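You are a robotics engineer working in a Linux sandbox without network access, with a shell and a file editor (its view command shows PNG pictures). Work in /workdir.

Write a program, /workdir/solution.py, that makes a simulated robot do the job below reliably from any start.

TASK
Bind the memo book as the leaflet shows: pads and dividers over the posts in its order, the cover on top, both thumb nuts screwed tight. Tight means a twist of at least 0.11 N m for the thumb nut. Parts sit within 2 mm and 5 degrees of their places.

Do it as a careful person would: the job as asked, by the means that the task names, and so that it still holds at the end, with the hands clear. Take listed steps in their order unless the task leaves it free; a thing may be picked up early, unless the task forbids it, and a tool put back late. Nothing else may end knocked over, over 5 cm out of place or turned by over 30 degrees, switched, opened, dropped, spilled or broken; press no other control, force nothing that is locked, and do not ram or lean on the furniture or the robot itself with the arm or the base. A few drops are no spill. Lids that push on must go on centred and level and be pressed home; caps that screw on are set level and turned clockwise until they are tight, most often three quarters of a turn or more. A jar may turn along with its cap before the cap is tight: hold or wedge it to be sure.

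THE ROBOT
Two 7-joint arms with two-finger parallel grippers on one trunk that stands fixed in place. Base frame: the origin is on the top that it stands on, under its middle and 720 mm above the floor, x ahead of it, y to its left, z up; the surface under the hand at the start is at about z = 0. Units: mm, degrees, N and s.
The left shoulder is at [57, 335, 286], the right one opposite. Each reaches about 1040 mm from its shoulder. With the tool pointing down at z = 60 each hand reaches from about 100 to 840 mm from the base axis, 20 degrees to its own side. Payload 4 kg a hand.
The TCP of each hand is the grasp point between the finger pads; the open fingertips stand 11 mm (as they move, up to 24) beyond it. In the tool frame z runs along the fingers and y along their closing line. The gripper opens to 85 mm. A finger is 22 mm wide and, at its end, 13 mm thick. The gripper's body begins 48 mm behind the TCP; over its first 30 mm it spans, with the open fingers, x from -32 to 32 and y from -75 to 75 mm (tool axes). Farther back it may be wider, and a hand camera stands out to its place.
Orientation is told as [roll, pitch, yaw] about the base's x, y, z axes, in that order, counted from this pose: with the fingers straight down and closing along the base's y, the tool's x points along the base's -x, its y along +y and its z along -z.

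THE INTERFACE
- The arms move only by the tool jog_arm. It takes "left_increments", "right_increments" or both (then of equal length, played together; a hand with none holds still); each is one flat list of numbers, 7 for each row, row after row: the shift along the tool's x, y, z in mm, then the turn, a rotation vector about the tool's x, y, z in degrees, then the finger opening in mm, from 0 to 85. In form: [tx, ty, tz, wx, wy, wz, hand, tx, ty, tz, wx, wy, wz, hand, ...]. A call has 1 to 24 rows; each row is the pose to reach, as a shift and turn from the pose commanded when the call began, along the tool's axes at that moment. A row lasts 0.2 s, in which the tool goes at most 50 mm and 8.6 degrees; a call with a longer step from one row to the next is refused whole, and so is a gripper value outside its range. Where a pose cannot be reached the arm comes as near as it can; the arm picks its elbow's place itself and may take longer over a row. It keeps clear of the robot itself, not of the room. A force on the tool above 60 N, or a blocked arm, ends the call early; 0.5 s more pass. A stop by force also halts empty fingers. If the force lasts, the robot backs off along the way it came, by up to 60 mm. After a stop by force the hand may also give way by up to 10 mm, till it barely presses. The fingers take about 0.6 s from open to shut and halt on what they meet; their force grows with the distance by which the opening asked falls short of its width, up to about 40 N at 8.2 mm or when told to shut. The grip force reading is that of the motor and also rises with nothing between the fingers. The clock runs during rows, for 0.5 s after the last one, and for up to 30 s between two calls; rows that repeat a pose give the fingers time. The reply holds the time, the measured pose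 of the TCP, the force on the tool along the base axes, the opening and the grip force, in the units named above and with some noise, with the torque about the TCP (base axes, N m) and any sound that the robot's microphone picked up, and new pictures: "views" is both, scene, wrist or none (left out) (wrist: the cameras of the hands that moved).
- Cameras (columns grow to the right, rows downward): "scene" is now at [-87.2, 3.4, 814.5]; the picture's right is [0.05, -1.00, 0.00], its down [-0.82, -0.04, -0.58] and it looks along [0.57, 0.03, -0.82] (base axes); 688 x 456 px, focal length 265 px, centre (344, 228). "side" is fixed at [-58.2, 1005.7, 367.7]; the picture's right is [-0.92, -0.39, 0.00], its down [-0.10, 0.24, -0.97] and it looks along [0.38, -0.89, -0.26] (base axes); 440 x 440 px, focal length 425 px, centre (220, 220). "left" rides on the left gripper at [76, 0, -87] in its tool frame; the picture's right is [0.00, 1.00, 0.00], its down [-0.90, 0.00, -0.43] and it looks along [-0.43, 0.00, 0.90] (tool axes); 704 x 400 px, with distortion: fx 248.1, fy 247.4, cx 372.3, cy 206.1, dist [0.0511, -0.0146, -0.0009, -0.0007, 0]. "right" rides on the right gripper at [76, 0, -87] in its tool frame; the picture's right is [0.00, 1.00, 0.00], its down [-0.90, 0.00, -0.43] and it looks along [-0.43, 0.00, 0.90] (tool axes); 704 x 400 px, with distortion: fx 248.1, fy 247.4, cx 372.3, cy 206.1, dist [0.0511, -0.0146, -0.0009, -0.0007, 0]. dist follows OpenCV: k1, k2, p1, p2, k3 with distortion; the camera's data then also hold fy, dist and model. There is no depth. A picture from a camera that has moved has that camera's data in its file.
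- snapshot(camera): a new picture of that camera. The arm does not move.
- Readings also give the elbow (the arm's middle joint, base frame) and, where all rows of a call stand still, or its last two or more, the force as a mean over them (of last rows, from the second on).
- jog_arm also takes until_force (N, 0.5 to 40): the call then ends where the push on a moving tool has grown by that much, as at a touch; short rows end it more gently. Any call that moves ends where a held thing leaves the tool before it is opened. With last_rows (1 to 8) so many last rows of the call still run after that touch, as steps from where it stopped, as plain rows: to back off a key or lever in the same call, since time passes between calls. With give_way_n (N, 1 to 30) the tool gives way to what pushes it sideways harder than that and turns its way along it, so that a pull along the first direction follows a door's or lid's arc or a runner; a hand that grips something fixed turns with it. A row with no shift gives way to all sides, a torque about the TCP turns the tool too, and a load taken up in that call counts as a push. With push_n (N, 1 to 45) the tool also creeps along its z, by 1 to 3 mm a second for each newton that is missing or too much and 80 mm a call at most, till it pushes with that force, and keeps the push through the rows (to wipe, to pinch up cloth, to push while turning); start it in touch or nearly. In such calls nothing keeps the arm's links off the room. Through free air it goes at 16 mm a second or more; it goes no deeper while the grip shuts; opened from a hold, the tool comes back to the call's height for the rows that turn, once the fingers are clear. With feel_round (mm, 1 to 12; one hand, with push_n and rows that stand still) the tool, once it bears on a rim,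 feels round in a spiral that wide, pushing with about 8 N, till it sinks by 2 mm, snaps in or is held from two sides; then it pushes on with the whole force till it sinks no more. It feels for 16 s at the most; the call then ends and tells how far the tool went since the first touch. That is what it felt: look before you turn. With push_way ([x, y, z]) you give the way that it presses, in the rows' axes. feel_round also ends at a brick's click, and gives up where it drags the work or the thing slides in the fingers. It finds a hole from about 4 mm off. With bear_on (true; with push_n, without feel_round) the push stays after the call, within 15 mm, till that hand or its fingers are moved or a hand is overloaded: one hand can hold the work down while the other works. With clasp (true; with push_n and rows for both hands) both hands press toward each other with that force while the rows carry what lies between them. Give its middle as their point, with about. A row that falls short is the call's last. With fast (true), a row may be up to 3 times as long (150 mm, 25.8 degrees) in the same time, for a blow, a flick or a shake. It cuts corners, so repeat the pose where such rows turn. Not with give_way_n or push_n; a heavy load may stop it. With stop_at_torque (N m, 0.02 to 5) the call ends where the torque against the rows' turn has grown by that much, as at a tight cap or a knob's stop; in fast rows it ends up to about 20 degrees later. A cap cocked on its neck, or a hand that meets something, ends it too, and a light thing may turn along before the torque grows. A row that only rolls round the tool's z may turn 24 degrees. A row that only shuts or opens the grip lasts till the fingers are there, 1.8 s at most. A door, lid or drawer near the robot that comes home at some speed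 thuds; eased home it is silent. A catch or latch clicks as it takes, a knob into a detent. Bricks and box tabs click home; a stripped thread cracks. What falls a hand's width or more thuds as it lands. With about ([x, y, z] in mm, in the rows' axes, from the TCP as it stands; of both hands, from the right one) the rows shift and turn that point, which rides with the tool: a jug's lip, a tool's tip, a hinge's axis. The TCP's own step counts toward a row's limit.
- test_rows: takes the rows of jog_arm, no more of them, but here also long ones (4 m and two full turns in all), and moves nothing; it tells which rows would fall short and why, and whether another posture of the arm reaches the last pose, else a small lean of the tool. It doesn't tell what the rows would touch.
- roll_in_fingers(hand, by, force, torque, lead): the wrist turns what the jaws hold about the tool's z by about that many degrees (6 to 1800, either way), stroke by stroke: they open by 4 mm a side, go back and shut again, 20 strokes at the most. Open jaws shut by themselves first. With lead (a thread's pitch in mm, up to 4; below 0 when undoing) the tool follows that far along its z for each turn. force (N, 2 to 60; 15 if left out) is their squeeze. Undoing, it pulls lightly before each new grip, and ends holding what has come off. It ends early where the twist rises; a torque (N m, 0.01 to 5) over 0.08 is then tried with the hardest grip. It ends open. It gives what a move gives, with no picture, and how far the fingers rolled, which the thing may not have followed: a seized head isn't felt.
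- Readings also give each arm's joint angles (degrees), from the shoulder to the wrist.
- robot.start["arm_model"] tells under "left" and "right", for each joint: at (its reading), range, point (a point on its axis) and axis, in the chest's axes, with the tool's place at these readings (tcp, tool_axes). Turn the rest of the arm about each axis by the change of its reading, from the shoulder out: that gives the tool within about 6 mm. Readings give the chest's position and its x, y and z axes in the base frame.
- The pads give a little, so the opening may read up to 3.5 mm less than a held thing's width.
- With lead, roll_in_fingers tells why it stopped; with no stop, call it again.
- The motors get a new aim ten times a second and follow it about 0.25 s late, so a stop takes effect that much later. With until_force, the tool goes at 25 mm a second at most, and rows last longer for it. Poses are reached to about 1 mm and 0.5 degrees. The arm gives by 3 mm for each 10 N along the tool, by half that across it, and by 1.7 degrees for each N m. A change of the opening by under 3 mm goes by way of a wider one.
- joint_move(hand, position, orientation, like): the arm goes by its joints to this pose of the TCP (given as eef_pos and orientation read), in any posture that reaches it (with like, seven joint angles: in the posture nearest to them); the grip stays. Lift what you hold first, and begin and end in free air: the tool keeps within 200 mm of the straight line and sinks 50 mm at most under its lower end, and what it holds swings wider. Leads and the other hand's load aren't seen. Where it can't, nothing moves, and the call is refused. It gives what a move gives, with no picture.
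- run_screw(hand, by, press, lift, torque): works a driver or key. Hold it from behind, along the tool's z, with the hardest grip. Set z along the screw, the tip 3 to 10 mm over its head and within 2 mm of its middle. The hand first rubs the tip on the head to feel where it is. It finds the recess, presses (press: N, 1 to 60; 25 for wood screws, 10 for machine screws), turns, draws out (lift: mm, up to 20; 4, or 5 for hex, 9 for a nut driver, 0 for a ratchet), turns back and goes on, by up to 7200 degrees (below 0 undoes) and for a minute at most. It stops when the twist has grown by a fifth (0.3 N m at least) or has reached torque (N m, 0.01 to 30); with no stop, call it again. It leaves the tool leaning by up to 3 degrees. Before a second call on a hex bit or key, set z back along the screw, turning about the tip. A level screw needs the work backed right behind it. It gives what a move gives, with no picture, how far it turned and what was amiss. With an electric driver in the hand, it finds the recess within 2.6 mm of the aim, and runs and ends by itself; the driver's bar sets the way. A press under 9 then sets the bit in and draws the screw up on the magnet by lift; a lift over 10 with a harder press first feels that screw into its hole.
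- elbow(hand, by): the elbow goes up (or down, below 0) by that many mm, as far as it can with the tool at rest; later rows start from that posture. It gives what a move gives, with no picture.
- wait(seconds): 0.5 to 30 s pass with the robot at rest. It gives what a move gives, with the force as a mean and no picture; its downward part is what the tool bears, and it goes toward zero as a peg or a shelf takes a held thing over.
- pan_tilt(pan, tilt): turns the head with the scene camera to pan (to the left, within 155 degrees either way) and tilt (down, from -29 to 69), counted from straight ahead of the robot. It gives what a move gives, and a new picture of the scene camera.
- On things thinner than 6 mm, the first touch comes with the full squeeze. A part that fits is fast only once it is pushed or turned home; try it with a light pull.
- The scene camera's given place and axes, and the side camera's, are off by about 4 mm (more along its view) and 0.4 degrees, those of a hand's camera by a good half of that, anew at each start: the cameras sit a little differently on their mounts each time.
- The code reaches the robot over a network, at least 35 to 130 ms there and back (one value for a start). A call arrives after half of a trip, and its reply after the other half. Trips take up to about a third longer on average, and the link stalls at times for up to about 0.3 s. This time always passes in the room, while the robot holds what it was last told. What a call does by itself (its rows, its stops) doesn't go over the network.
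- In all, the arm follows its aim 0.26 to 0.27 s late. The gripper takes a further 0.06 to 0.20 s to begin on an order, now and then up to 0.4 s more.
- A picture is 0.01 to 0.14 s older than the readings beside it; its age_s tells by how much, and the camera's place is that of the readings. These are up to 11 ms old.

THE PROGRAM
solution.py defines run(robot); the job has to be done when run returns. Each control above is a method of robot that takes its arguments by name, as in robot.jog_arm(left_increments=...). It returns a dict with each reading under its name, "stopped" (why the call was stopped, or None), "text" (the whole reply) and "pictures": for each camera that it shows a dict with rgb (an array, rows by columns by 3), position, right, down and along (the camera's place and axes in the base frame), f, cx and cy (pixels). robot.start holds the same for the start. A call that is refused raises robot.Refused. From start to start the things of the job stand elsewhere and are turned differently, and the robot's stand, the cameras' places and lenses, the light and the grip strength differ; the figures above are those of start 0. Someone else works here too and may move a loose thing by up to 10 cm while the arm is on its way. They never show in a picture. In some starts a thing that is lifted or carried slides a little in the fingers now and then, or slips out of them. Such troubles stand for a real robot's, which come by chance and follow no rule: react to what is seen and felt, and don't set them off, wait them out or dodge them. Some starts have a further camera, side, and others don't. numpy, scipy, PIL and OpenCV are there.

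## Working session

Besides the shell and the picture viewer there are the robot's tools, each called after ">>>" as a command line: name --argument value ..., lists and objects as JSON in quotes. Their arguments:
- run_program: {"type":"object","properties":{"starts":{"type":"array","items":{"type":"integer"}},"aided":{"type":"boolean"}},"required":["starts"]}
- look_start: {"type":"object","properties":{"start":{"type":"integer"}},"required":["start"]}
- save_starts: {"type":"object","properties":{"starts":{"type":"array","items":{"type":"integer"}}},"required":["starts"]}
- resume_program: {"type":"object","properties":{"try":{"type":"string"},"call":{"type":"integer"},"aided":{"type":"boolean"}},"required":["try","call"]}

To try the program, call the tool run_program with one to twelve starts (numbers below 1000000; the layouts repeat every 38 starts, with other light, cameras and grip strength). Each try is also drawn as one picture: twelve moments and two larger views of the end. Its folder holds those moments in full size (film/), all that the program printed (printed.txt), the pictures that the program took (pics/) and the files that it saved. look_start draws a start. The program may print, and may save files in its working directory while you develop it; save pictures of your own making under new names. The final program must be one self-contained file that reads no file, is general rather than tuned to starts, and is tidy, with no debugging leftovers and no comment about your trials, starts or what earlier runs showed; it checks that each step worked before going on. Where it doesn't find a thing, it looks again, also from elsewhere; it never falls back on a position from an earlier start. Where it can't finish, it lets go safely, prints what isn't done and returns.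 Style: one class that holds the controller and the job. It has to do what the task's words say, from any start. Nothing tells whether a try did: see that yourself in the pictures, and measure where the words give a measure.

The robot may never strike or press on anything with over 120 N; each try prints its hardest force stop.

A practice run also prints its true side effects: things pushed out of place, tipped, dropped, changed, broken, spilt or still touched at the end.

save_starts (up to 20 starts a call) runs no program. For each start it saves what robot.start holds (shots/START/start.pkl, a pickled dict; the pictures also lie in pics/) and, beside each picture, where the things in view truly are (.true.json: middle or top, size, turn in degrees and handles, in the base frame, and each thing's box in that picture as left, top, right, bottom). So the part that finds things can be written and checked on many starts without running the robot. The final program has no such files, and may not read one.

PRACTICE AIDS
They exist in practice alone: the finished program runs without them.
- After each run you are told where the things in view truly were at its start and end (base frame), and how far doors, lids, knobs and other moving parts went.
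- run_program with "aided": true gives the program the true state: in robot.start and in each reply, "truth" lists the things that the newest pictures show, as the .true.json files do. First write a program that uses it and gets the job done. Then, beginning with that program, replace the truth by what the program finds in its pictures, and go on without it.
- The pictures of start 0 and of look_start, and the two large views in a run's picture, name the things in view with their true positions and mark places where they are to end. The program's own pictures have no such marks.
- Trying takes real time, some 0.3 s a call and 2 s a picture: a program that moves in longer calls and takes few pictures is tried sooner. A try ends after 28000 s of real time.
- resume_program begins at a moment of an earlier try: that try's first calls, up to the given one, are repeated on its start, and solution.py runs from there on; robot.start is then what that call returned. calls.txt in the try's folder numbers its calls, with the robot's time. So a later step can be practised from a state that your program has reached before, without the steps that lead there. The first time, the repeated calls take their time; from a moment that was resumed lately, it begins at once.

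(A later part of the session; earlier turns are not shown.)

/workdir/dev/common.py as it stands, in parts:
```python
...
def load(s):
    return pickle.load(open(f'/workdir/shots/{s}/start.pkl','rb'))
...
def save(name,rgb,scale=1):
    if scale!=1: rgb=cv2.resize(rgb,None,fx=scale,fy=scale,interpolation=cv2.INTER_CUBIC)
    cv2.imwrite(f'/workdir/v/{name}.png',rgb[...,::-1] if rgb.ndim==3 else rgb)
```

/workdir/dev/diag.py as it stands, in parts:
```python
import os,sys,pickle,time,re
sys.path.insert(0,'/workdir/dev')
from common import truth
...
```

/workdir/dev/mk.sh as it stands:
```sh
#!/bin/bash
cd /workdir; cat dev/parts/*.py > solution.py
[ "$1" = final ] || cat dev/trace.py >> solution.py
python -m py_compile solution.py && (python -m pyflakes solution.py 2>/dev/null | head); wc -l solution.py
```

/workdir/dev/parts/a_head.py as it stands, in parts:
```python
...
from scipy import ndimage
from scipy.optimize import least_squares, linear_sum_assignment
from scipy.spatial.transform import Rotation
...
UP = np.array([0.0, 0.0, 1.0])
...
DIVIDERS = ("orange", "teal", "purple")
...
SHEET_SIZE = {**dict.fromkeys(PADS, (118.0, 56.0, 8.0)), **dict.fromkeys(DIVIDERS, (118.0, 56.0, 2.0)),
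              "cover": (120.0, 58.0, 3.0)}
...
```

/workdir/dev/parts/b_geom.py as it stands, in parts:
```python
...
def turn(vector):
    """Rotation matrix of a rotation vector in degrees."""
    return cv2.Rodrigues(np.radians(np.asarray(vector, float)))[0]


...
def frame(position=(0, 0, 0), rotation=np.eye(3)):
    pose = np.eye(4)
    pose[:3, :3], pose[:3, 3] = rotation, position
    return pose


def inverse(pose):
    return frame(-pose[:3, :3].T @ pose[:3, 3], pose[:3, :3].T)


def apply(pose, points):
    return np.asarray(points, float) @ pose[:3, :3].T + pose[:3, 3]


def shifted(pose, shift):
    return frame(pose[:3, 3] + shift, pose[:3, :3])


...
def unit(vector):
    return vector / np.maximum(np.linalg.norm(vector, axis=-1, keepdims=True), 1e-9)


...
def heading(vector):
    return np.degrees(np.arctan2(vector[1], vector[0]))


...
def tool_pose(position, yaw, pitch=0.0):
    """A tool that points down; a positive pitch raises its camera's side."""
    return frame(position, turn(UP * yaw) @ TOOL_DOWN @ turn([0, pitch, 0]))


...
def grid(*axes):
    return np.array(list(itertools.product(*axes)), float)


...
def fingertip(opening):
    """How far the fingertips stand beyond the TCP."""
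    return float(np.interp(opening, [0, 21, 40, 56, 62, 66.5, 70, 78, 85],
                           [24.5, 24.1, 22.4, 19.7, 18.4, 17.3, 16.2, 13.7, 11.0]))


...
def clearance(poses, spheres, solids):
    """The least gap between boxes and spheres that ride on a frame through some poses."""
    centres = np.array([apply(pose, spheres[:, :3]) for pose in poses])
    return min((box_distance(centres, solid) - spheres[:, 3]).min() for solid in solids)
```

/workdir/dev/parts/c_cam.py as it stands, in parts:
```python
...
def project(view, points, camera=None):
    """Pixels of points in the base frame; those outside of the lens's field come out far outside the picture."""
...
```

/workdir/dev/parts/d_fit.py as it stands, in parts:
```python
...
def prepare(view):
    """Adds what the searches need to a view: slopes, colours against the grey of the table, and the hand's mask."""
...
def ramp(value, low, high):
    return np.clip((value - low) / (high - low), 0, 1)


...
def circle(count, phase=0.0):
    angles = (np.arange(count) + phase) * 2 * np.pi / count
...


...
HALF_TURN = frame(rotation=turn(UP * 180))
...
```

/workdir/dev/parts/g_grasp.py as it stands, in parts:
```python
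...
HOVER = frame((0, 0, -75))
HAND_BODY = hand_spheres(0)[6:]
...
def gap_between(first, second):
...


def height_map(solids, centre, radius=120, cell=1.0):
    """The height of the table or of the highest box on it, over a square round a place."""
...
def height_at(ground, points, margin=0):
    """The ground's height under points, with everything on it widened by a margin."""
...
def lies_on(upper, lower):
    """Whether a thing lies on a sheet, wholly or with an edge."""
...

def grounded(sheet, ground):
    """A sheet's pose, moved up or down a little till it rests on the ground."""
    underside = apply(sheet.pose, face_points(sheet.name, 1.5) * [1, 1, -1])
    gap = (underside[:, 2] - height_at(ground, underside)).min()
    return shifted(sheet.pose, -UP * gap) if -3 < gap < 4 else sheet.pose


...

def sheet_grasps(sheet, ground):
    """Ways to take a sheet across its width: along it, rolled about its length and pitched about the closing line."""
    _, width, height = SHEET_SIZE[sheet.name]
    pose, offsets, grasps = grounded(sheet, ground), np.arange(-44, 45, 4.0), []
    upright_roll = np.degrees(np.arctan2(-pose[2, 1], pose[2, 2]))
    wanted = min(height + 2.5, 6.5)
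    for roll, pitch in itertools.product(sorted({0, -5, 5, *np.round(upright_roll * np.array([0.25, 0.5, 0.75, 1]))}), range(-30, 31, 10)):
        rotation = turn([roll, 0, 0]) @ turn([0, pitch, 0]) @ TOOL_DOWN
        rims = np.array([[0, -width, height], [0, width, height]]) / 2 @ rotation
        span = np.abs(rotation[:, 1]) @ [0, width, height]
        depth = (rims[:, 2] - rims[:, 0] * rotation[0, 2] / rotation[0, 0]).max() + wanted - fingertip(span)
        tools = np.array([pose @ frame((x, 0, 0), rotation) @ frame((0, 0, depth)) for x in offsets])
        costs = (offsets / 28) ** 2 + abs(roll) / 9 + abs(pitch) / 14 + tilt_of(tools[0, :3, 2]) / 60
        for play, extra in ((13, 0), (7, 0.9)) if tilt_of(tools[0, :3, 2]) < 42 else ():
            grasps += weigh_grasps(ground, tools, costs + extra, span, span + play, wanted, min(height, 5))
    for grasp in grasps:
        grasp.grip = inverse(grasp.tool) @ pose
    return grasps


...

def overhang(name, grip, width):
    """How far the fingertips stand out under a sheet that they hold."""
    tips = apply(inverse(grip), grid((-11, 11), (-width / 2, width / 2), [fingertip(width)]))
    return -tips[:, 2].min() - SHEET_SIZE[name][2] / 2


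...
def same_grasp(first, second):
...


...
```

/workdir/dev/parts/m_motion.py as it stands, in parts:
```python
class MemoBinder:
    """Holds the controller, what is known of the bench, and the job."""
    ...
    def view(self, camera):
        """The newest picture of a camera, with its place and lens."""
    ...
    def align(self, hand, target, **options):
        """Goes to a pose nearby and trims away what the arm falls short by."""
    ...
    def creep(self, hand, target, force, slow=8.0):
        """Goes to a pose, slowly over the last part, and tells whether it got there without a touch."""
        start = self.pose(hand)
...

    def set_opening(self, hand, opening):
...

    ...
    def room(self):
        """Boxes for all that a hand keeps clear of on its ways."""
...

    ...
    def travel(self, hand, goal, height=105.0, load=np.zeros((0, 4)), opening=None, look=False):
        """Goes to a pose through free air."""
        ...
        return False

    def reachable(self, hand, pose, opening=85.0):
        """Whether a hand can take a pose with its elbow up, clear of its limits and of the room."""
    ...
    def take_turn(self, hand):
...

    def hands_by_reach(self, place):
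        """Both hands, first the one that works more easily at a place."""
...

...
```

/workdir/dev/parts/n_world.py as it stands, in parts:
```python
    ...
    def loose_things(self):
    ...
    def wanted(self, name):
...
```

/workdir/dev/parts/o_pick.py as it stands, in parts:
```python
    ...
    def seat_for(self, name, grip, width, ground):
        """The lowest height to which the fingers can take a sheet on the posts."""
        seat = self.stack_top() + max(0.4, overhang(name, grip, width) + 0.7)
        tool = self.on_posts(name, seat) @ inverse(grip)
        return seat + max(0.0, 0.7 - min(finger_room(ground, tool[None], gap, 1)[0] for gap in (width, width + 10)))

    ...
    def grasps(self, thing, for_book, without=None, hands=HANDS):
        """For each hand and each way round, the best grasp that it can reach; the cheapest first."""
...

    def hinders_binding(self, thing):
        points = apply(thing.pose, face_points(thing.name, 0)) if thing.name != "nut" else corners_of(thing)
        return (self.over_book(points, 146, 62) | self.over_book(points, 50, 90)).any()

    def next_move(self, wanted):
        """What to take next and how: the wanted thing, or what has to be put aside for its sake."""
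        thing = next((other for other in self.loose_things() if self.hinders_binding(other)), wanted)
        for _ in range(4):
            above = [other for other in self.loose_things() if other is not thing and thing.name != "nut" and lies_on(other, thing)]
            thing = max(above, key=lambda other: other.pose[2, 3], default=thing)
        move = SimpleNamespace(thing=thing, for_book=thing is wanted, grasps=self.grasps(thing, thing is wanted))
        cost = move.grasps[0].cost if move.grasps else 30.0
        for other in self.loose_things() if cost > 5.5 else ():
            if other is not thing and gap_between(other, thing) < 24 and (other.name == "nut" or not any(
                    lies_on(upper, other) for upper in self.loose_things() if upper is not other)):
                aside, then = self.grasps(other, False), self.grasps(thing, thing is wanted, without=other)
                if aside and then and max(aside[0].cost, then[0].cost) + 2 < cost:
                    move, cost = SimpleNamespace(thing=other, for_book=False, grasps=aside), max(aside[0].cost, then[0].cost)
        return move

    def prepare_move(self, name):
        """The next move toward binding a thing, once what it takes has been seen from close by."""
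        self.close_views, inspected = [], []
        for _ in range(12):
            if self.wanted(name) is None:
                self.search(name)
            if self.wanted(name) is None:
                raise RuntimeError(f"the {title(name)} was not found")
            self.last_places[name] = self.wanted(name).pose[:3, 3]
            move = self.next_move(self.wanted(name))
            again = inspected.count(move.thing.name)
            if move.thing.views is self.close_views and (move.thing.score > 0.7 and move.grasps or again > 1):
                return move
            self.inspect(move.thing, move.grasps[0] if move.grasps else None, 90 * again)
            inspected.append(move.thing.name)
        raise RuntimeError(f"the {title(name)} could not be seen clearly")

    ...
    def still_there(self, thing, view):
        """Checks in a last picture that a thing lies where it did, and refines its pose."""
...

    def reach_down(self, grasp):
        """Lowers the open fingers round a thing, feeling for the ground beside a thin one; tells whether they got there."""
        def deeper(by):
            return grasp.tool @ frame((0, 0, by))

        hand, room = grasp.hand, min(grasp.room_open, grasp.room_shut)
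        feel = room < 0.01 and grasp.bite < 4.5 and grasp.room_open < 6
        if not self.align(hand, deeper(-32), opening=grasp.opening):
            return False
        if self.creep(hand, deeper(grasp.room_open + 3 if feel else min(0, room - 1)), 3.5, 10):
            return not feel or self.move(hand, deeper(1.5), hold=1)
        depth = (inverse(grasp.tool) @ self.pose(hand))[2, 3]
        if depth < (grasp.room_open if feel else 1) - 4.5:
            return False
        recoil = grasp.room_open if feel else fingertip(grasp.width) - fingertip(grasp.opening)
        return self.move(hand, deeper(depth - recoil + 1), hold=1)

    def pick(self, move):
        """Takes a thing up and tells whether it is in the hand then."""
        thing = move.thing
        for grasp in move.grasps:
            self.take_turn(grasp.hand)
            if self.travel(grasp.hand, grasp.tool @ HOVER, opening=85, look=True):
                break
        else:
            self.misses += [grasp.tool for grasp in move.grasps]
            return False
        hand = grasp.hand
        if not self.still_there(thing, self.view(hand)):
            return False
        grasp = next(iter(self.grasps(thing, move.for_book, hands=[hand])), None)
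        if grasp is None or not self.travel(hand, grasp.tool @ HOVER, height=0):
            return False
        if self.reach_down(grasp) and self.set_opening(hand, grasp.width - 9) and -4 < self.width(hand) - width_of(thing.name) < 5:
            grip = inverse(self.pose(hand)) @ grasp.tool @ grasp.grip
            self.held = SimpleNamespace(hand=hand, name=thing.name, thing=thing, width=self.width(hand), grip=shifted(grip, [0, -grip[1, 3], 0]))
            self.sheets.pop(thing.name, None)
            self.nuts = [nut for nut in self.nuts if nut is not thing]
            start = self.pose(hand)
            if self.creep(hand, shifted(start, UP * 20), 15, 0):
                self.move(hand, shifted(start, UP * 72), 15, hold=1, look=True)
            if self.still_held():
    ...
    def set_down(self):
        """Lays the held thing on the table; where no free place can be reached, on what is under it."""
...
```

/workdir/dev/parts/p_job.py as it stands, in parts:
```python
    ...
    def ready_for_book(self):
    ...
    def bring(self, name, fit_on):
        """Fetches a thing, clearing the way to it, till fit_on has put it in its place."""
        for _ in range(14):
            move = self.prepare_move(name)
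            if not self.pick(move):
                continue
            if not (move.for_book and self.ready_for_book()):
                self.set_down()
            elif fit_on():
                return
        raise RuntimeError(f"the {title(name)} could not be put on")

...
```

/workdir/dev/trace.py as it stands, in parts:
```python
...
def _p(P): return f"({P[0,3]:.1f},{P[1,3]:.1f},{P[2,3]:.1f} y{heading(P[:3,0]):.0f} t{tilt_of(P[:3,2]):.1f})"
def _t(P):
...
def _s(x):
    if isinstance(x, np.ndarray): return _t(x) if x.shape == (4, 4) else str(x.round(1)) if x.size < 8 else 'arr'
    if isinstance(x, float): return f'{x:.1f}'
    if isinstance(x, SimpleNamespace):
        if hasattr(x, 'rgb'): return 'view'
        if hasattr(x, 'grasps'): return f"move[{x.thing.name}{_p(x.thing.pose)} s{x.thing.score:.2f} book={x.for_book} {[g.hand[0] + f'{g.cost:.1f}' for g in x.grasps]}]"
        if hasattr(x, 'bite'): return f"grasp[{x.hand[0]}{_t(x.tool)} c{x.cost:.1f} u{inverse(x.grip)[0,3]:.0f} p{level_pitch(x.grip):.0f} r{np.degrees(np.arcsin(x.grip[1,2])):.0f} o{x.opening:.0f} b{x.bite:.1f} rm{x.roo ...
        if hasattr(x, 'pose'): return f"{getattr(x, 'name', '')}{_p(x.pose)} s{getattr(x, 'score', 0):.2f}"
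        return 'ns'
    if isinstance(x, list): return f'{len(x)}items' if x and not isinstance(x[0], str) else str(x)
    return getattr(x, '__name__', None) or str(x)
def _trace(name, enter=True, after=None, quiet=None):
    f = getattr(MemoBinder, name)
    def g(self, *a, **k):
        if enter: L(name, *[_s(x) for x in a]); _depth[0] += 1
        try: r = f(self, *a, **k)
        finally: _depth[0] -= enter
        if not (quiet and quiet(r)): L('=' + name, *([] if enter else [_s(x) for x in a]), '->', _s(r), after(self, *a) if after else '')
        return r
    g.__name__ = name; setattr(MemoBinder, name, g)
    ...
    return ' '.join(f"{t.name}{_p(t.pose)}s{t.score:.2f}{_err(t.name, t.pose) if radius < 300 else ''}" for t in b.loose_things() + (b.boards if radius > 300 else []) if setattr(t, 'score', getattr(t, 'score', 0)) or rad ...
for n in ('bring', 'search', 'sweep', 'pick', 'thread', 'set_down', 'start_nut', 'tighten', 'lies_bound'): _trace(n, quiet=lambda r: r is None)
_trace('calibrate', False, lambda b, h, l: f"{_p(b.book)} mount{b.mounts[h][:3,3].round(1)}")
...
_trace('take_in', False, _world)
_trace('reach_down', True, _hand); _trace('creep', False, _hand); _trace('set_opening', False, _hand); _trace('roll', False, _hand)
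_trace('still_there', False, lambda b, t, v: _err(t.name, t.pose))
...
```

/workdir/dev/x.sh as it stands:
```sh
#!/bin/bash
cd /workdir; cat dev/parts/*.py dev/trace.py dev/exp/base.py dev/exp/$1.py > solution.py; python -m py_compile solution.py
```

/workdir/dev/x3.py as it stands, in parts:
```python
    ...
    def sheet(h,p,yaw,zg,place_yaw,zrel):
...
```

```bash
cd /workdir; cat dev/parts/e_find.py
```

```text
# -------------------------------------------------------------------------------------------------- finding things

CELL = 3.0


def plan_of(views, material, centre, radius, z, cover=()):
    """A plan of where a material is seen on a level, nearer pictures counting more, and of what is seen at all."""
    steps = np.arange(-radius, radius + 1, CELL)
    points = np.dstack([*np.meshgrid(centre[0] + steps, centre[1] + steps), np.full((len(steps),) * 2, z)])
    total, weight = np.zeros(points.shape[:2]), np.zeros(points.shape[:2])
    for view in views:
        pixels = project(view, points)
        seen = (sample(view.free, pixels, False) > 0) & ~is_hidden(view, points, cover)
        share = seen * (300 / np.linalg.norm(points - camera_pose(view)[:3, 3], axis=-1)) ** 4
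        total, weight = total + share * sample(likeness(view, material), pixels), weight + share
    return SimpleNamespace(points=points, value=(total / (weight + 1e-3)).astype(np.float32), seen=weight > 2e-3)


def rectangles_on(plan, size, yaws, count, least, spacing=30.0):
    """The best places for a rectangle that is filled with a plan's material and stands out from what is round it."""
    reach = int(np.hypot(*size[:2]) / 2 / CELL) + 4
    offsets = np.dstack(np.mgrid[-reach:reach + 1, -reach:reach + 1][::-1]) * CELL
    scores = []
    for yaw in yaws:
        beyond = (np.abs(offsets @ turn(UP * yaw)[:2, :2]) - np.array(size[:2]) / 2).max(-1)
        inside, border = ramp(beyond, 0, -4), ramp(beyond, 0, 3) * ramp(beyond, 12, 8)
        kernel = (inside / inside.sum() - 0.8 * border / border.sum()).astype(np.float32)
        scores.append(cv2.filter2D(plan.value, -1, kernel, borderType=cv2.BORDER_CONSTANT))
    best, which, found = np.max(scores, axis=0), np.argmax(scores, axis=0), []
    while len(found) < count and best.max() > least:
        cell = np.unravel_index(best.argmax(), best.shape)
        found.append(SimpleNamespace(pose=frame(plan.points[cell], turn(UP * yaws[which[cell]])), fill=float(best[cell])))
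        best[np.linalg.norm(plan.points - plan.points[cell], axis=-1) < spacing] = 0
    return found


def views_of(views, point, most=3):
    """The nearest views that show a point."""
    showing = [view for view in views if sample(view.free, project(view, [[point]]), False)[0, 0]]
    return sorted(showing, key=lambda view: np.linalg.norm(camera_pose(view)[:3, 3] - point))[:most]


def face_points(name, inset=4.0):
    length, width, height = SHEET_SIZE[name]
    return grid(np.linspace(-1, 1, 15) * (length / 2 - inset), np.linspace(-1, 1, 7) * (width / 2 - inset), [height / 2])


def seen_values(views, points, image_of, cover=()):
    """The values that the views show at those points that are not hidden from them."""
    values = []
    for view in views:
        pixels = project(view, points)[:, None]
        values.append(sample(image_of(view), pixels)[(sample(view.free, pixels, False)[:, 0] > 0)
                                                     & ~is_hidden(view, points, cover), 0])
    return np.concatenate(values)


def material_of(name):
    return "pad" if name in PADS else name


def contrast(views, pose, first, second, cover):
    """How much two patches of a sheet's face differ in colour, or None where one of them is hidden."""
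    gaps = []
    for view in views:
        colours = [seen_values([view], apply(pose, patch), lambda seen: seen.image, cover) for patch in (first, second)]
        if min(len(colour) for colour in colours) > 2:
            gaps.append(np.linalg.norm(np.median(colours[0], axis=0) - np.median(colours[1], axis=0)))
    return np.mean(gaps) if gaps else None


def judge_sheet(views, name, pose, cover=()):
    """A sheet at a pose, with a score up to 1 for how well its edges, colour, tab and label agree with the views."""
    material, top = material_of(name), [SHEET_SIZE[name][2] / 2]
    edges = support(views, SHEET_OUTLINES[name], pose, material, cover)
    face = seen_values(views, apply(pose, face_points(name)), lambda view: likeness(view, material), cover)
    score = (0.75 * edges.rim + 0.25 * edges.marks) * ramp(face.sum() / (len(face) + 3), 0.1, 0.6) * ramp(edges.in_view, 0.05, 0.5)
    label = contrast(views, pose, grid((-24, -12, 12, 24), (-1, -16), top), grid((-45, -35, 35, 45), (0, -10, -20), top), cover)
    if label is not None and name not in DIVIDERS:
        score *= 1 - 0.5 * (ramp(label, 45, 20) if name == "cover" else ramp(label, 60, 100))
    tab = grid((63, 66, 69), TAB_PLACE.get(name, TAB_PLACE["orange"]) + np.array([-4, 4]), top)
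    step = contrast(views, pose, tab, tab - [14, 0, 0], cover)
    if step is not None and name != "cover":
        score *= 1 - (0.3 * ramp(step, 35, 70) if name in DIVIDERS else 0.25 * ramp(step, 18, 8))
    return SimpleNamespace(name=name, pose=pose, score=float(score), in_view=edges.in_view,
                           open_share=len(face) / (len(views) * len(face_points(name))))


def fit_sheet(views, name, guesses, cover=(), leeway=(12, 12, 10, 15, 8, 12), reaches=(13, 7, 4, 2.5)):
    """The best pose of a sheet that can be reached from some guesses; its holes tell which way round it lies."""
    plain, material, fits = slab_outline(SHEET_SIZE[name]), material_of(name), []
    for guess in guesses:
        pose = fit_outline(views, plain, guess, leeway, reaches[:-1], material, cover)
        for way in (pose, pose @ HALF_TURN):
            way = fit_outline(views, SHEET_OUTLINES[name], way, leeway, reaches[-1:], material, cover)
            fits.append(judge_sheet(views, name, way, cover))
        if max(fit.score for fit in fits) > 0.87:
            break
    return max(fits, key=lambda fit: fit.score)


def leanings(pose, name):
    """Guesses at how a sheet may lie that was seen on a plan."""
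    if name in DIVIDERS:
        ways = ((0, 4, 0, 0), (-14, 4, 0, 0), (14, 4, 0, 0), (0, -14, 0, 0), (0, -3, 20, 0), (0, -3, -20, 0))
    else:
        ways = ((0, -3, 0, 0), (0, 6, 0, 0), (0, 0, 25, 0), (0, 0, -25, 0), (0, -11, 0, 0), (0, 0, 0, 11), (0, 0, 0, -11))
    return [pose @ frame((x, 0, z), turn([roll, pitch, 0])) for x, z, roll, pitch in ways]


def colour_votes(views, sheet, cover=()):
    """Evidence for each name; the walls of a pad's holes keep their hue where the light bleaches its face."""
    walls = np.vstack([np.r_[hole, 1.0] + circle(8) * radius for hole in HOLES for radius in (1.0, 2.2)])
    votes = np.zeros(len(SHEET_SIZE))
    for points, weight in ((face_points(sheet.name), 1.0), (walls, 0.5)):
        tints = seen_values(views, apply(sheet.pose, points), lambda view: view.tint, cover)
        strength = ramp(np.linalg.norm(tints, axis=1), 0.05, 0.15)
        for index, (hue, spread) in enumerate(SHEET_HUES[name] for name in SHEET_SIZE):
            votes[index] += weight * (strength * np.exp(-(wrap(heading(tints.T) - hue) / spread) ** 2)).sum() / len(points)
    return votes


def sheet_box(sheet):
    return box(sheet.pose, SHEET_SIZE[sheet.name])


def same_place(first, second):
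    along = abs(first[:3, 0] @ second[:3, 0])
    return np.linalg.norm((first - second)[:2, 3]) < 22 and along > 0.93


def best_fit(sighting):
    return max(sighting.fits.values(), key=lambda fit: fit.score)


def may_be(sighting, material, pose):
    """Whether a fit may show the same sheet as a sighting; in some light a pad looks like the orange or the cover."""
    return any(same_place(fit.pose, pose) and (kind == material or {material, kind} in ({"pad", "orange"}, {"pad", "cover"}))
               for kind, fit in sighting.fits.items())


def find_sheets(views, names, known, centre, radius, cover, skip):
    """Sightings of sheets round a place, each with its fits as the materials that it might be of and colour votes."""
    sightings = []
    for name in {material_of(name): name for name in sorted(names, key=lambda name: name in DIVIDERS)}.values():
        material = material_of(name)
        plan = plan_of(views, material, centre, radius + 60, centre[2], cover)
        plan.value[skip(plan.points)] = 0
        guesses = [[sheet.pose] for sheet in known if material_of(sheet.name) == material]
        guesses += [leanings(guess.pose, name) for guess in rectangles_on(
            plan, SHEET_SIZE[name], np.arange(0, 180, 6), 8 if name in PADS else 3, 0.05 if name in DIVIDERS else 0.15)]
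        tops = [best_fit(seen) for seen in sightings if name in DIVIDERS]
        for poses in guesses:
            place, near = poses[0][:3, 3], views_of(views, poses[0][:3, 3])
            sure = [seen.fits[material] for seen in sightings if material in seen.fits and seen.fits[material].score > 0.84]
            if not near or np.linalg.norm((place - centre)[:2]) > radius * 1.42 \
                    or any(box_distance(place * [1, 1, 0] + UP * fit.pose[2, 3], sheet_box(fit)) < 3 for fit in sure):
                continue
            above = [*cover, *(sheet_box(top) for top in tops if top.name not in DIVIDERS and top.score > 0.6
                               and not (same_place(top.pose, poses[0]) and material == "orange"))]
            fit = fit_sheet(near, name, poses, above)
            if fit.score < 0.4 or not -8 < fit.pose[2, 3] < max(centre[2], 15) + 30 or skip(fit.pose[:3, 3]):
                continue
            seen = next((seen for seen in sightings if may_be(seen, material, fit.pose)), None)
            if seen is None:
                sightings.append(SimpleNamespace(fits={material: fit}, votes=colour_votes(near, fit, above), views=views))
            elif material not in seen.fits or fit.score > seen.fits[material].score:
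                seen.fits[material] = fit
    return sightings


def merge_sightings(known, sightings, views, centre, radius, cover):
    """Known sheets as new sightings confirm them; those that should show in the views but don't lose their credit."""
    merged, left = [], list(sightings)
    for sheet in known:
        rim = apply(sheet.pose, face_points(sheet.name, 0))
        framed = len(seen_values(views, rim, lambda view: view.light, cover)) > 0.9 * len(rim) \
            and np.linalg.norm((sheet.pose[:3, 3] - centre)[:2]) < radius
        twins = [index for index, seen in enumerate(left) if may_be(seen, material_of(sheet.name), sheet.pose)]
        if twins:
            twin = left.pop(twins[0])
            better = twin if best_fit(twin).score > sheet.score - 0.25 * framed else sheet
            merged.append(SimpleNamespace(fits=better.fits, views=better.views, votes=0.6 * sheet.votes + twin.votes))
        else:
            fits = {kind: SimpleNamespace(**{**vars(fit), "score": fit.score * (0.55 if framed else 1)}) for kind, fit in sheet.fits.items()}
            merged.append(SimpleNamespace(fits=fits, views=sheet.views, votes=sheet.votes))
    return merged + left


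def name_sheets(sightings, names):
    """Gives each name to the sighting that suits it best, all at once."""
    gain = np.zeros((len(sightings), len(names)))
    for (row, seen), (column, name) in itertools.product(enumerate(sightings), enumerate(names)):
        if material_of(name) in seen.fits:
            share = seen.votes[list(SHEET_SIZE).index(name)] / (seen.votes.max() + 0.15)
            gain[row, column] = seen.fits[material_of(name)].score * (0.4 + 0.6 * share)
    sheets = {}
    for row, column in zip(*linear_sum_assignment(-gain)):
        if gain[row, column] > 0.3:
            fit = sightings[row].fits[material_of(names[column])]
            sheets[names[column]] = SimpleNamespace(**{**vars(fit), **vars(sightings[row]), "name": names[column]})
    return sheets


def fit_slab(views, size, guess, cover):
    """How well a level wooden board fits near a pose, and where; its ends are often hidden, so it is tried along its length."""
    outline, fits = slab_outline(size, spacing=7.0), []
    for x in (0, -1, 1, -2, 2):
        pose = fit_outline(views, outline, guess @ frame((x * size[0] / 16, 0, 0)), (15, 10, 0, 0, 0, 5), (14, 7, 4, 2.5), "wood", cover)
        fits.append((support(views, outline, pose, "wood", cover).rim - 0.02 * abs(x), pose))
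    return max(fits, key=lambda fit: fit[0])


def find_slabs(views, size, yaw, centre, radius, count, cover):
    """Level wooden boards of a size, as fit_slab tells them."""
    plan = plan_of(views, "wood", centre, radius, size[2], cover)
    plan.value[~plan.seen] = 0.35
    guesses = [shifted(guess.pose, -UP * size[2] / 2) for guess in rectangles_on(plan, size, np.arange(-30, 31, 3) + yaw, count, 0.25, size[0] * 0.7)]
    return [fit_slab(views_of(views, guess[:3, 3], 4) or views, size, guess, cover) for guess in guesses]


def fit_nut(views, pose, cover=(), reaches=(10, 5, 2.5)):
    """A nut near a pose, standing or lying as that is; its frame lies in its middle, with z toward its cap."""
    upright = tilt_of(pose[:3, 2]) < 45
    pose = fit_outline(views, NUT_OUTLINE, pose, (8, 8, 0.3, 0, 0, 0) if upright else (0.3, 8, 8, 20, 0, 0), reaches, "brass", cover)
    return SimpleNamespace(name="nut", pose=pose, upright=upright,
                           score=support(views, NUT_OUTLINE, pose, "brass", cover).rim)


def find_nuts(views, centre, radius, cover, skip, ground):
    """Thumb nuts round a place, the clearest first."""
    plan, nuts = plan_of(views, "brass", centre, radius, 10.0, cover), []
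    plan.value[skip(plan.points)] = 0
    for guess in rectangles_on(plan, (20, 20), [0], 5, 0.12, 22):
        near, foot = views_of(views, guess.pose[:3, 3]), guess.pose[:3, 3] * [1, 1, 0]
        starts = [start for level in ground(foot) for start in (
            frame(foot + UP * (level + NUT_HEIGHT / 2)),
            *(frame(foot + UP * (level + NUT_RADIUS), turn(UP * yaw) @ turn([0, 90, 0])) for yaw in range(0, 360, 45)))]
        if near:
            nuts.append(max((fit_nut(near, start, cover) for start in starts), key=lambda nut: nut.score + 0.05 * nut.upright))
            nuts[-1].score *= ramp(guess.fill, 0.05, 0.3)
            nuts[-1].views = views
    return sorted((nut for nut in nuts if nut.score > 0.5), key=lambda nut: -nut.score)


def jig_boxes(book):
    """The walls, the bed and the ears of the jig that holds the back cover."""
    parts = [((x * 63, 0, -2), (4, 68, 12)) for x in (-1, 1)] + [((x * 46.5, y * 32, -2), (37, 4, 12)) for x in (-1, 1) for y in (-1, 1)] \
        + [((0, 0, -5.5), (130, 68, 5)), ((0, 0, -4), (172, 22, 8))]
    return [box(book @ frame(place), size) for place, size in parts]


def book_walls(book):
    return [(pose, half - [1, 1, 0]) for pose, half in jig_boxes(book)[:6]]


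def find_book(views):
    """The back cover: a plain crimson slab with two posts on it."""
    best = SimpleNamespace(score=0.0)
    for view in views:
        plan = plan_of([view], "crimson", (330, 0), 720, BOOK_FACE)
        for guess in rectangles_on(plan, (116, 54), np.arange(-120, -59, 6), 3, 0.45):
            pose = fit_outline([view], BACK_COVER, guess.pose, (10, 10, 0, 0, 0, 8), (6, 4, 2.5), "crimson")
            near = views_of(views, pose[:3, 3])
            inside = seen_values(near or [view], apply(pose, face_points("cover", 8)), lambda seen: likeness(seen, "crimson"))
            beside = seen_values([view], apply(pose, grid((-110, 0, 110), (-55, 55), [0])), lambda seen: np.linalg.norm(seen.tint, axis=-1))
            score = support([view], BACK_COVER, pose, "crimson").rim * guess.fill * inside.sum() / (len(inside) + 3) \
                * (0.5 + 0.5 * (beside < 0.06).sum() / 6)
            if score > best.score:
                best = SimpleNamespace(pose=pose, score=score)
    return best


def calibrate_on_book(views, book, leeway):
    """The book's pose and the camera's place on its hand, from views that are shifted and turned against each other."""
    stated, posts, fits = views[0].mount, post_outline(0), []
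    book = fit_outline(views, BACK_COVER, book, np.array(leeway) * 2, (24, 12), "crimson")
    book = max((book, book @ HALF_TURN), key=lambda pose: support(
        views, posts, fit_outline(views, posts, pose, (4, 4, 3, 0, 0, 2), (8, 4, 2.5))).rim)
    for depth in (0, -3.5, 3.5):
        pose, mount = book, stated @ frame((0, 0, depth))
        for outline, reaches in ((BACK_COVER, (8, 5)), (np.vstack([BACK_COVER, posts]), (4, 2.5)), (posts, (2.5, 2.5))):
            pose, mount = fit_mount(views, outline, pose, mount, leeway, reaches, book_walls(pose))
        fits.append(SimpleNamespace(book=pose, mount=mount, score=support(views, posts, pose).rim))
    return max(fits, key=lambda fit: fit.score)
```

```bash
cd /workdir; python - <<'E'
import re
def sub(f,a,b,n=1):
    s=open(f).read(); assert s.count(a)>=1,(f,a[:50]); open(f,'w').write(s.replace(a,b,n))
def between(f,a,b,new):
    s=open(f).read(); i=s.index(a); j=s.index(b,i); open(f,'w').write(s[:i]+new+s[j:])
g='dev/parts/g_grasp.py'
sub('dev/parts/a_head.py','import least_squares, linear_sum_assignment','import least_squares, linear_sum_assignment, linprog')
between(g,'def grounded','def sheet_grasps','''def underside_of(name):
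    length, width, height = SHEET_SIZE[name]
    return grid(np.linspace(-1, 1, 30) * (length / 2 - 1.5), np.linspace(-1, 1, 14) * (width / 2 - 1.5), [-height / 2])


def grounded(sheet, ground):
    """A sheet's pose, moved up or down a little till it rests on the ground."""
    underside = apply(sheet.pose, underside_of(sheet.name))
    gap = (underside[:, 2] - height_at(ground, underside)).min()
    return shifted(sheet.pose, -UP * gap) if -3 < gap < 4 else sheet.pose


def dropped(name, pose, ground):
    """The pose in which a sheet would come to rest on the ground under a pose."""
    level, points = frame(pose[:3, 3] * [1, 1, 0], turn(UP * heading(pose[:3, 0]))), underside_of(name) * [1, 1, 0]
    rise_x, rise_y, height = linprog(UP, -(points + UP), -height_at(ground, apply(level, points)), bounds=(None, None)).x
    return level @ frame(UP * (height + SHEET_SIZE[name][2] / 2), turn(np.degrees(np.arctan([rise_y, -rise_x, 0]))))


def finger_points(opening):
    """Points on both fingertips and on the fingers' outer sides, in the tool frame."""
    half, tip = opening / 2, fingertip(opening)
    finger = np.vstack([grid(np.linspace(-11, 11, 6), half + np.linspace(0.5, 12.5, 4), [tip]),
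                        *(grid((-x, 0, x), [half + y], [tip - z]) for x, y, z in ((13, 18, 28), (20, 26, 40)))])
    return np.vstack([finger, finger * [1, -1, 1]])


def finger_room(ground, tools, openings, margin, table=0.0):
    """How much farther each tool could go along its z before its fingers meet the table or come near a thing on it."""
    fingers = np.vstack([finger_points(opening) for opening in openings])
    points = np.einsum("nij,kj->nki", tools[:, :3, :3], fingers) + tools[:, None, :3, 3]
    heights = height_at(ground, points, margin)
    return (points[..., 2] - np.where(heights > 0, heights + 1, table)).min(1) / -tools[:, 2, 2]


def weigh_grasps(ground, tools, costs, width, opening, wanted, enough):
    """Grasps that reach down a thing's sides as far as wanted or as the ground lets them, bearing lightly on the table."""
    bite, sure_bite, depth = (wanted + np.minimum(0, finger_room(ground, tools, (width, opening), margin, table))
                              for margin, table in ((1, 0), (3, 0), (1, -0.8)))
    costs = costs + 10 * ramp(bite, enough, 0) + 2.5 * ramp(sure_bite, bite, bite - enough) + 0.5 * ramp(bite, wanted, 0)
    return [SimpleNamespace(tool=tools[i] @ frame((0, 0, depth[i] - wanted)), cost=costs[i], width=width, opening=opening, bite=bite[i])
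            for i in np.flatnonzero(bite > min(0.75 * enough, 2.3 + 0.35 * (enough - 3)))]


''')
sub(g,'np.arange(-44, 45, 4.0)','np.arange(-52, 53, 4.0)')
sub(g,'def overhang(','''def sheet_pushes(sheet, ground):
    """Ways to shove a sheet with the shut fingertips, each with the pose in which it would then lie."""
    pose, half, pushes = grounded(sheet, ground), np.array(SHEET_SIZE[sheet.name]) / 2, []
    underside = apply(pose, underside_of(sheet.name))
    sides = [(0, -1), (1, -1), (1, 1)] + [(0, 1)] * (sheet.name not in DIVIDERS)
    for (axis, sign), slant, distance in itertools.product(sides, (0, -18, 18), (30, 55, 80)):
        inward = -sign * np.eye(3)[axis]
        spot = -half[axis] / np.cos(np.radians(slant)) * (turn(UP * slant) @ inward) + UP * half[2]
        facing = unit(pose[:3, :3] @ inward * [1, 1, 0])
        shifts = np.outer(np.arange(0, distance + 6, 5.0), turn(UP * slant) @ facing)
        if (height_at(ground, underside + shifts[:, None]) > np.maximum(underside[:, 2], 0) + 2).any():
            continue
        tool = tool_pose(apply(pose, spot) * [1, 1, 0] - 16 * facing + UP * fingertip(0), heading(facing))
        lift = -finger_room(ground, np.array([shifted(tool, shift) for shift in shifts]), [0], 2, 0.5).min()
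        result = dropped(sheet.name, shifted(pose, shifts[-2]), ground)
        if min(apply(pose, spot)[2], apply(result, spot)[2]) > lift + 1.3:
            pushes.append(SimpleNamespace(tool=shifted(tool, UP * lift), shift=shifts[-1], result=result,
                                          cost=2 + distance / 50 + abs(slant) / 30))
    return pushes


def overhang(''')
o='dev/parts/o_pick.py'
sub(o,"seat + max(0.0, 0.7 - min(finger_room(ground, tool[None], gap, 1)[0] for gap in (width, width + 10)))","seat + max(0.0, -finger_room(ground, tool[None], (width, width + 10), 1)[0])")
sub(o,"    def hinders_binding(",'''    def best_push(self, sheet, for_book):
        """The shove after which a sheet is easiest to take, if a hand can give it."""
        solids, best = self.solids([sheet]), None
        pushes = sheet_pushes(sheet, height_map(solids + self.room(), sheet.pose[:3, 3], 170))
        for push in pushes:
            push.cost += 2.5 * sum(same_grasp(push.tool, miss) for miss in self.misses)
        for push in sorted(pushes, key=lambda push: push.cost):
            if best and push.cost >= best.cost:
                break
            for hand, flip in itertools.product(self.hands_by_reach(sheet.pose[:3, 3]), (np.eye(4), HALF_TURN)):
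                poses = [push.tool @ flip, shifted(push.tool @ flip, push.shift), push.tool @ flip @ HOVER]
                if all(self.reachable(hand, pose) for pose in poses) and clearance(poses, HAND_BODY, solids) > 5:
                    then = self.grasps(SimpleNamespace(name=sheet.name, pose=push.result), for_book, without=sheet)
                    if then and (not best or push.cost + then[0].cost < best.cost):
                        best = SimpleNamespace(**{**vars(push), "hand": hand, "tool": poses[0], "cost": push.cost + then[0].cost})
                    break
        return best

    def hinders_binding(''')
between(o,'    def next_move','    def prepare_move','''    def next_move(self, wanted):
        """What to do next: take the wanted thing, put another aside for its sake, or shove it to where it can be taken."""
        thing = next((other for other in self.loose_things() if self.hinders_binding(other)), wanted)
        for _ in range(4):
            above = [other for other in self.loose_things() if other is not thing and thing.name != "nut" and lies_on(other, thing)]
            thing = max(above, key=lambda other: other.pose[2, 3], default=thing)
        move = SimpleNamespace(thing=thing, for_book=thing is wanted, grasps=self.grasps(thing, thing is wanted), push=None)
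        cost = move.grasps[0].cost if move.grasps else 30.0
        for other in self.loose_things() if cost > 5.5 else ():
            if other is not thing and gap_between(other, thing) < 24 and (other.name == "nut" or not any(
                    lies_on(upper, other) for upper in self.loose_things() if upper is not other)):
                aside, then = self.grasps(other, False), self.grasps(thing, thing is wanted, without=other)
                if aside and then and max(aside[0].cost, then[0].cost) + 2 < cost:
                    move, cost = SimpleNamespace(thing=other, for_book=False, grasps=aside, push=None), max(aside[0].cost, then[0].cost)
        if cost > 6.5 and thing.name != "nut" and thing.views is self.close_views:
            push = self.best_push(thing, thing is wanted)
            if push and push.cost + 1 < cost:
                return SimpleNamespace(thing=thing, for_book=False, grasps=[], push=push)
        return move

''')
sub(o,"(move.thing.score > 0.7 and move.grasps or again > 1)","(move.thing.score > 0.7 and (move.grasps or move.push) or again > 1)")
between(o,'    def reach_down','    def pick(','''    def reach_down(self, hand, tool, opening):
        """Lowers the fingers to a pose beside a thing and tells whether they got there without meeting anything."""
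        if not self.align(hand, tool @ frame((0, 0, -32)), opening=opening):
            return False
        if self.creep(hand, tool, 3.5, 10):
            self.move(hand, tool, hold=1)
        return (inverse(tool) @ self.pose(hand))[2, 3] > -1.5

    def shove(self, sheet, push):
        self.take_turn(push.hand)
        self.misses.append(push.tool)
        if self.travel(push.hand, push.tool @ HOVER, opening=85, look=True) and self.still_there(sheet, self.view(push.hand)):
            if self.reach_down(push.hand, push.tool, 0):
                self.creep(push.hand, shifted(push.tool, push.shift), 6, 0)
                self.move(push.hand, shifted(self.pose(push.hand), -3 * unit(push.shift)))
                sheet.pose = push.result
            self.move(push.hand, self.pose(push.hand) @ HOVER, 15)

''')
sub(o,"if self.reach_down(grasp) and self.set_opening(hand, grasp.width - 9) and -4 <","if self.reach_down(hand, grasp.tool, grasp.opening) and self.set_opening(hand, grasp.width - 9) \\\n                and -4 <")
p='dev/parts/p_job.py'
sub(p,'''            if not self.pick(move):
                continue
            if not (move.for_book and self.ready_for_book()):
                self.set_down()
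            elif fit_on():
                return
''','''            if move.push:
                self.shove(move.thing, move.push)
            elif self.pick(move):
                if not (move.for_book and self.ready_for_book()):
                    self.set_down()
                elif fit_on():
                    return
''')
t='dev/trace.py'
sub(t," b{x.bite:.1f} rm{x.room_shut:.1f}/{x.room_open:.1f}]\""," b{x.bite:.1f}]\"\n        if hasattr(x, 'shift'): return f\"push[{x.hand[0]}{_t(x.tool)} c{x.cost:.1f} by{x.shift.round()} to{_p(x.result)}]\"")
sub(t,"{[g.hand[0] + f'{g.cost:.1f}' for g in x.grasps]}]\"","{[g.hand[0] + f'{g.cost:.1f}' for g in x.grasps]} {_s(x.push or (x.grasps[0] if x.grasps else ''))}]\"")
sub(t,"'sweep', 'pick', 'thread'","'sweep', 'pick', 'shove', 'thread'")
sub(t,"_trace('reach_down', True, _hand)","_trace('reach_down', False, _hand)")
E
cat > dev/world.py <<'E'
import sys,pickle,time; sys.path.insert(0,'/workdir/dev')
import glob
src=''.join(open(f).read() for f in sorted(glob.glob('/workdir/dev/parts/*.py')))
exec(compile(src,'sol','exec'))
tr=open('/workdir/dev/trace.py').read(); exec(tr[tr.index('def _p('):tr.index('def _trace(')]); _truth={}
np.set_printoptions(linewidth=200, suppress=True)
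def load_trace(run): return pickle.load(open(f'/workdir/runs/{run}/trace.pkl','rb'))
def binder(w):
    b=MemoBinder.__new__(MemoBinder); vars(b).update({k:v for k,v in w.items() if k not in('t','wanted')}); b.close_views=[]; b.held=None; b.opening=dict(left=85,right=85); b.last_places={}
    for t in b.loose_things(): t.views=b.close_views
    return b
def as_view(d):
    return prepare(SimpleNamespace(rgb=cv2.imdecode(d['png'],1),**{k:d[k] for k in('lens','camera','dist','tool','mount','opening','t','by','truth','held')}))
def save(name,rgb,scale=1):
    if scale!=1: rgb=cv2.resize(rgb,None,fx=scale,fy=scale,interpolation=cv2.INTER_CUBIC)
    cv2.imwrite(f'/workdir/v/{name}.png',rgb[...,::-1] if rgb.ndim==3 else rgb)
def draw(im,view,outline,pose,col=(0,0,255),sc=1):
    for p in project(view,apply(pose,outline[:,:3])): cv2.circle(im,(int(round((p[0]*sc+(sc-1)/2)*16)),int(round((p[1]*sc+(sc-1)/2)*16))),12,col,-1,cv2.LINE_AA,4)
E
cat > /tmp/t.py <<'E'
exec(open('/workdir/dev/world.py').read())
V,W=load_trace('010_start4')
for w in W:
    if w['t']>600: break
    b=binder(w); b.misses=[]; t0=time.time(); m=b.next_move(b.wanted(w['wanted'])); print(w['t'],_s(m),f'{time.time()-t0:.1f}')
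E
python /tmp/t.py | cut -c1-220 | awk 'NR%2==0'
```

```text
112.0 move[pink(153.2,-70.3,3.7 y153 t0.4) s0.93 book=True ['l0.0', 'r0.5', 'l1.4', 'r1.7'] grasp[l<153.2,-70.1,21.6 y153 t0> c0.0 u0 p0 r0 o69 b6.5]] 1.3
156.9 move[orange(215.9,110.0,18.9 y-92 t0.2) s0.97 book=True ['l0.0', 'l0.5', 'r0.6', 'r0.6'] grasp[l<215.9,109.9,35.4 y-92 t0> c0.0 u-0 p-0 r0 o69 b4.5]] 0.8
199.9 move[yellow(241.0,-399.9,4.2 y-178 t0.2) s0.93 book=True ['r1.1', 'r1.5'] grasp[r<256.0,-399.3,21.2 y-178 t10> c1.1 u-15 p-10 r0 o69 b6.3]] 0.7
224.9 move[yellow(196.1,-331.6,4.7 y-174 t0.7) s0.96 book=True ['l0.7', 'l1.6', 'r3.0'] grasp[l<196.2,-331.7,21.8 y-174 t1> c0.7 u-0 p0 r-0 o69 b6.5]] 2.3
275.7 move[teal(401.3,-544.3,19.2 y-99 t0.2) s0.95 book=True ['r0.0', 'r0.5'] grasp[r<401.3,-544.4,35.4 y81 t0> c0.0 u-0 p-0 r-0 o69 b4.5]] 0.6
324.7 move[green(54.5,144.1,7.9 y129 t4.2) s0.83 book=True ['r0.3', 'r0.5', 'l2.3', 'l2.7'] grasp[r<48.3,150.1,24.6 y129 t4> c0.3 u8 p0 r-0 o69 b6.5]] 0.8
393.6 move[purple(229.2,-518.8,19.0 y-99 t0.7) s0.96 book=True ['r0.0', 'r0.5', 'l6.7', 'l6.8'] grasp[r<229.4,-518.7,35.8 y-99 t1> c0.0 u0 p-0 r0 o69 b4.5]] 0.7
430.3 move[blue(393.4,-356.3,4.1 y46 t0.3) s0.96 book=True ['r0.0', 'r0.5', 'l10.0', 'l10.1'] grasp[r<393.4,-356.2,21.5 y-134 t0> c0.0 u-0 p-0 r-0 o69 b6.5]] 0.7
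476.3 move[cover(446.3,122.1,11.4 y-83 t21.7) s0.88 book=False [] push[l<438.2,197.6,25.0 y-83 t0> c2.9 by[  4. -35.   0.] to(449.8,92.3,10.5 y-83 t8.7)]] 1.4
498.3 move[cover(450.0,122.3,10.4 y-83 t20.0) s0.89 book=False [] push[l<441.7,197.8,25.0 y-83 t0> c2.9 by[  4. -35.   0.] to(453.5,92.5,10.5 y-83 t8.7)]] 1.4
519.9 move[cover(455.3,122.4,9.6 y-83 t18.3) s0.89 book=False [] push[l<447.2,44.7,25.0 y97 t0> c4.0 by[11. 59.  0.] to(465.5,176.5,1.5 y-83 t0.0)]] 4.6
541.4 move[cover(458.9,122.6,3.8 y-83 t6.7) s0.95 book=False [] push[l<430.9,195.8,25.0 y-83 t0> c3.9 by[ 25. -54.   0.] to(482.0,72.6,1.5 y-83 t0.0)]] 3.9
562.3 move[cover(460.1,122.4,0.9 y-84 t0.8) s0.96 book=False [] push[l<467.5,46.8,25.0 y96 t0> c3.4 by[-6. 60.  0.] to(454.7,177.2,1.5 y-84 t0.0)]] 2.9
583.5 move[cover(468.8,119.8,0.9 y-91 t0.5) s0.96 book=False [] push[l<468.1,43.9,25.0 y89 t0> c3.4 by[ 1. 60.  0.] to(469.3,174.8,1.5 y-91 t0.0)]] 2.4
590.1 move[cover(469.0,119.7,0.6 y-91 t0.8) s0.96 book=False [] push[l<468.3,43.7,25.0 y89 t0> c3.6 by[ 1. 60.  0.] to(469.5,174.7,1.5 y-91 t0.0)]] 2.4
```

```bash
cd /workdir; dev/mk.sh; cat > dev/mem.sh <<'E'
#!/bin/bash
while true; do echo "$(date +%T) $(free -m | awk '/Mem/{print $3}') $(ps -eo rss,cmd | grep -i python | grep -v grep | awk '{printf "%d ", $1/1024}')"; sleep 30; done >> /tmp/mem.log
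E
chmod +x dev/mem.sh; (setsid nohup dev/mem.sh >/dev/null 2>&1 &)
```

```text
2039 solution.py
```

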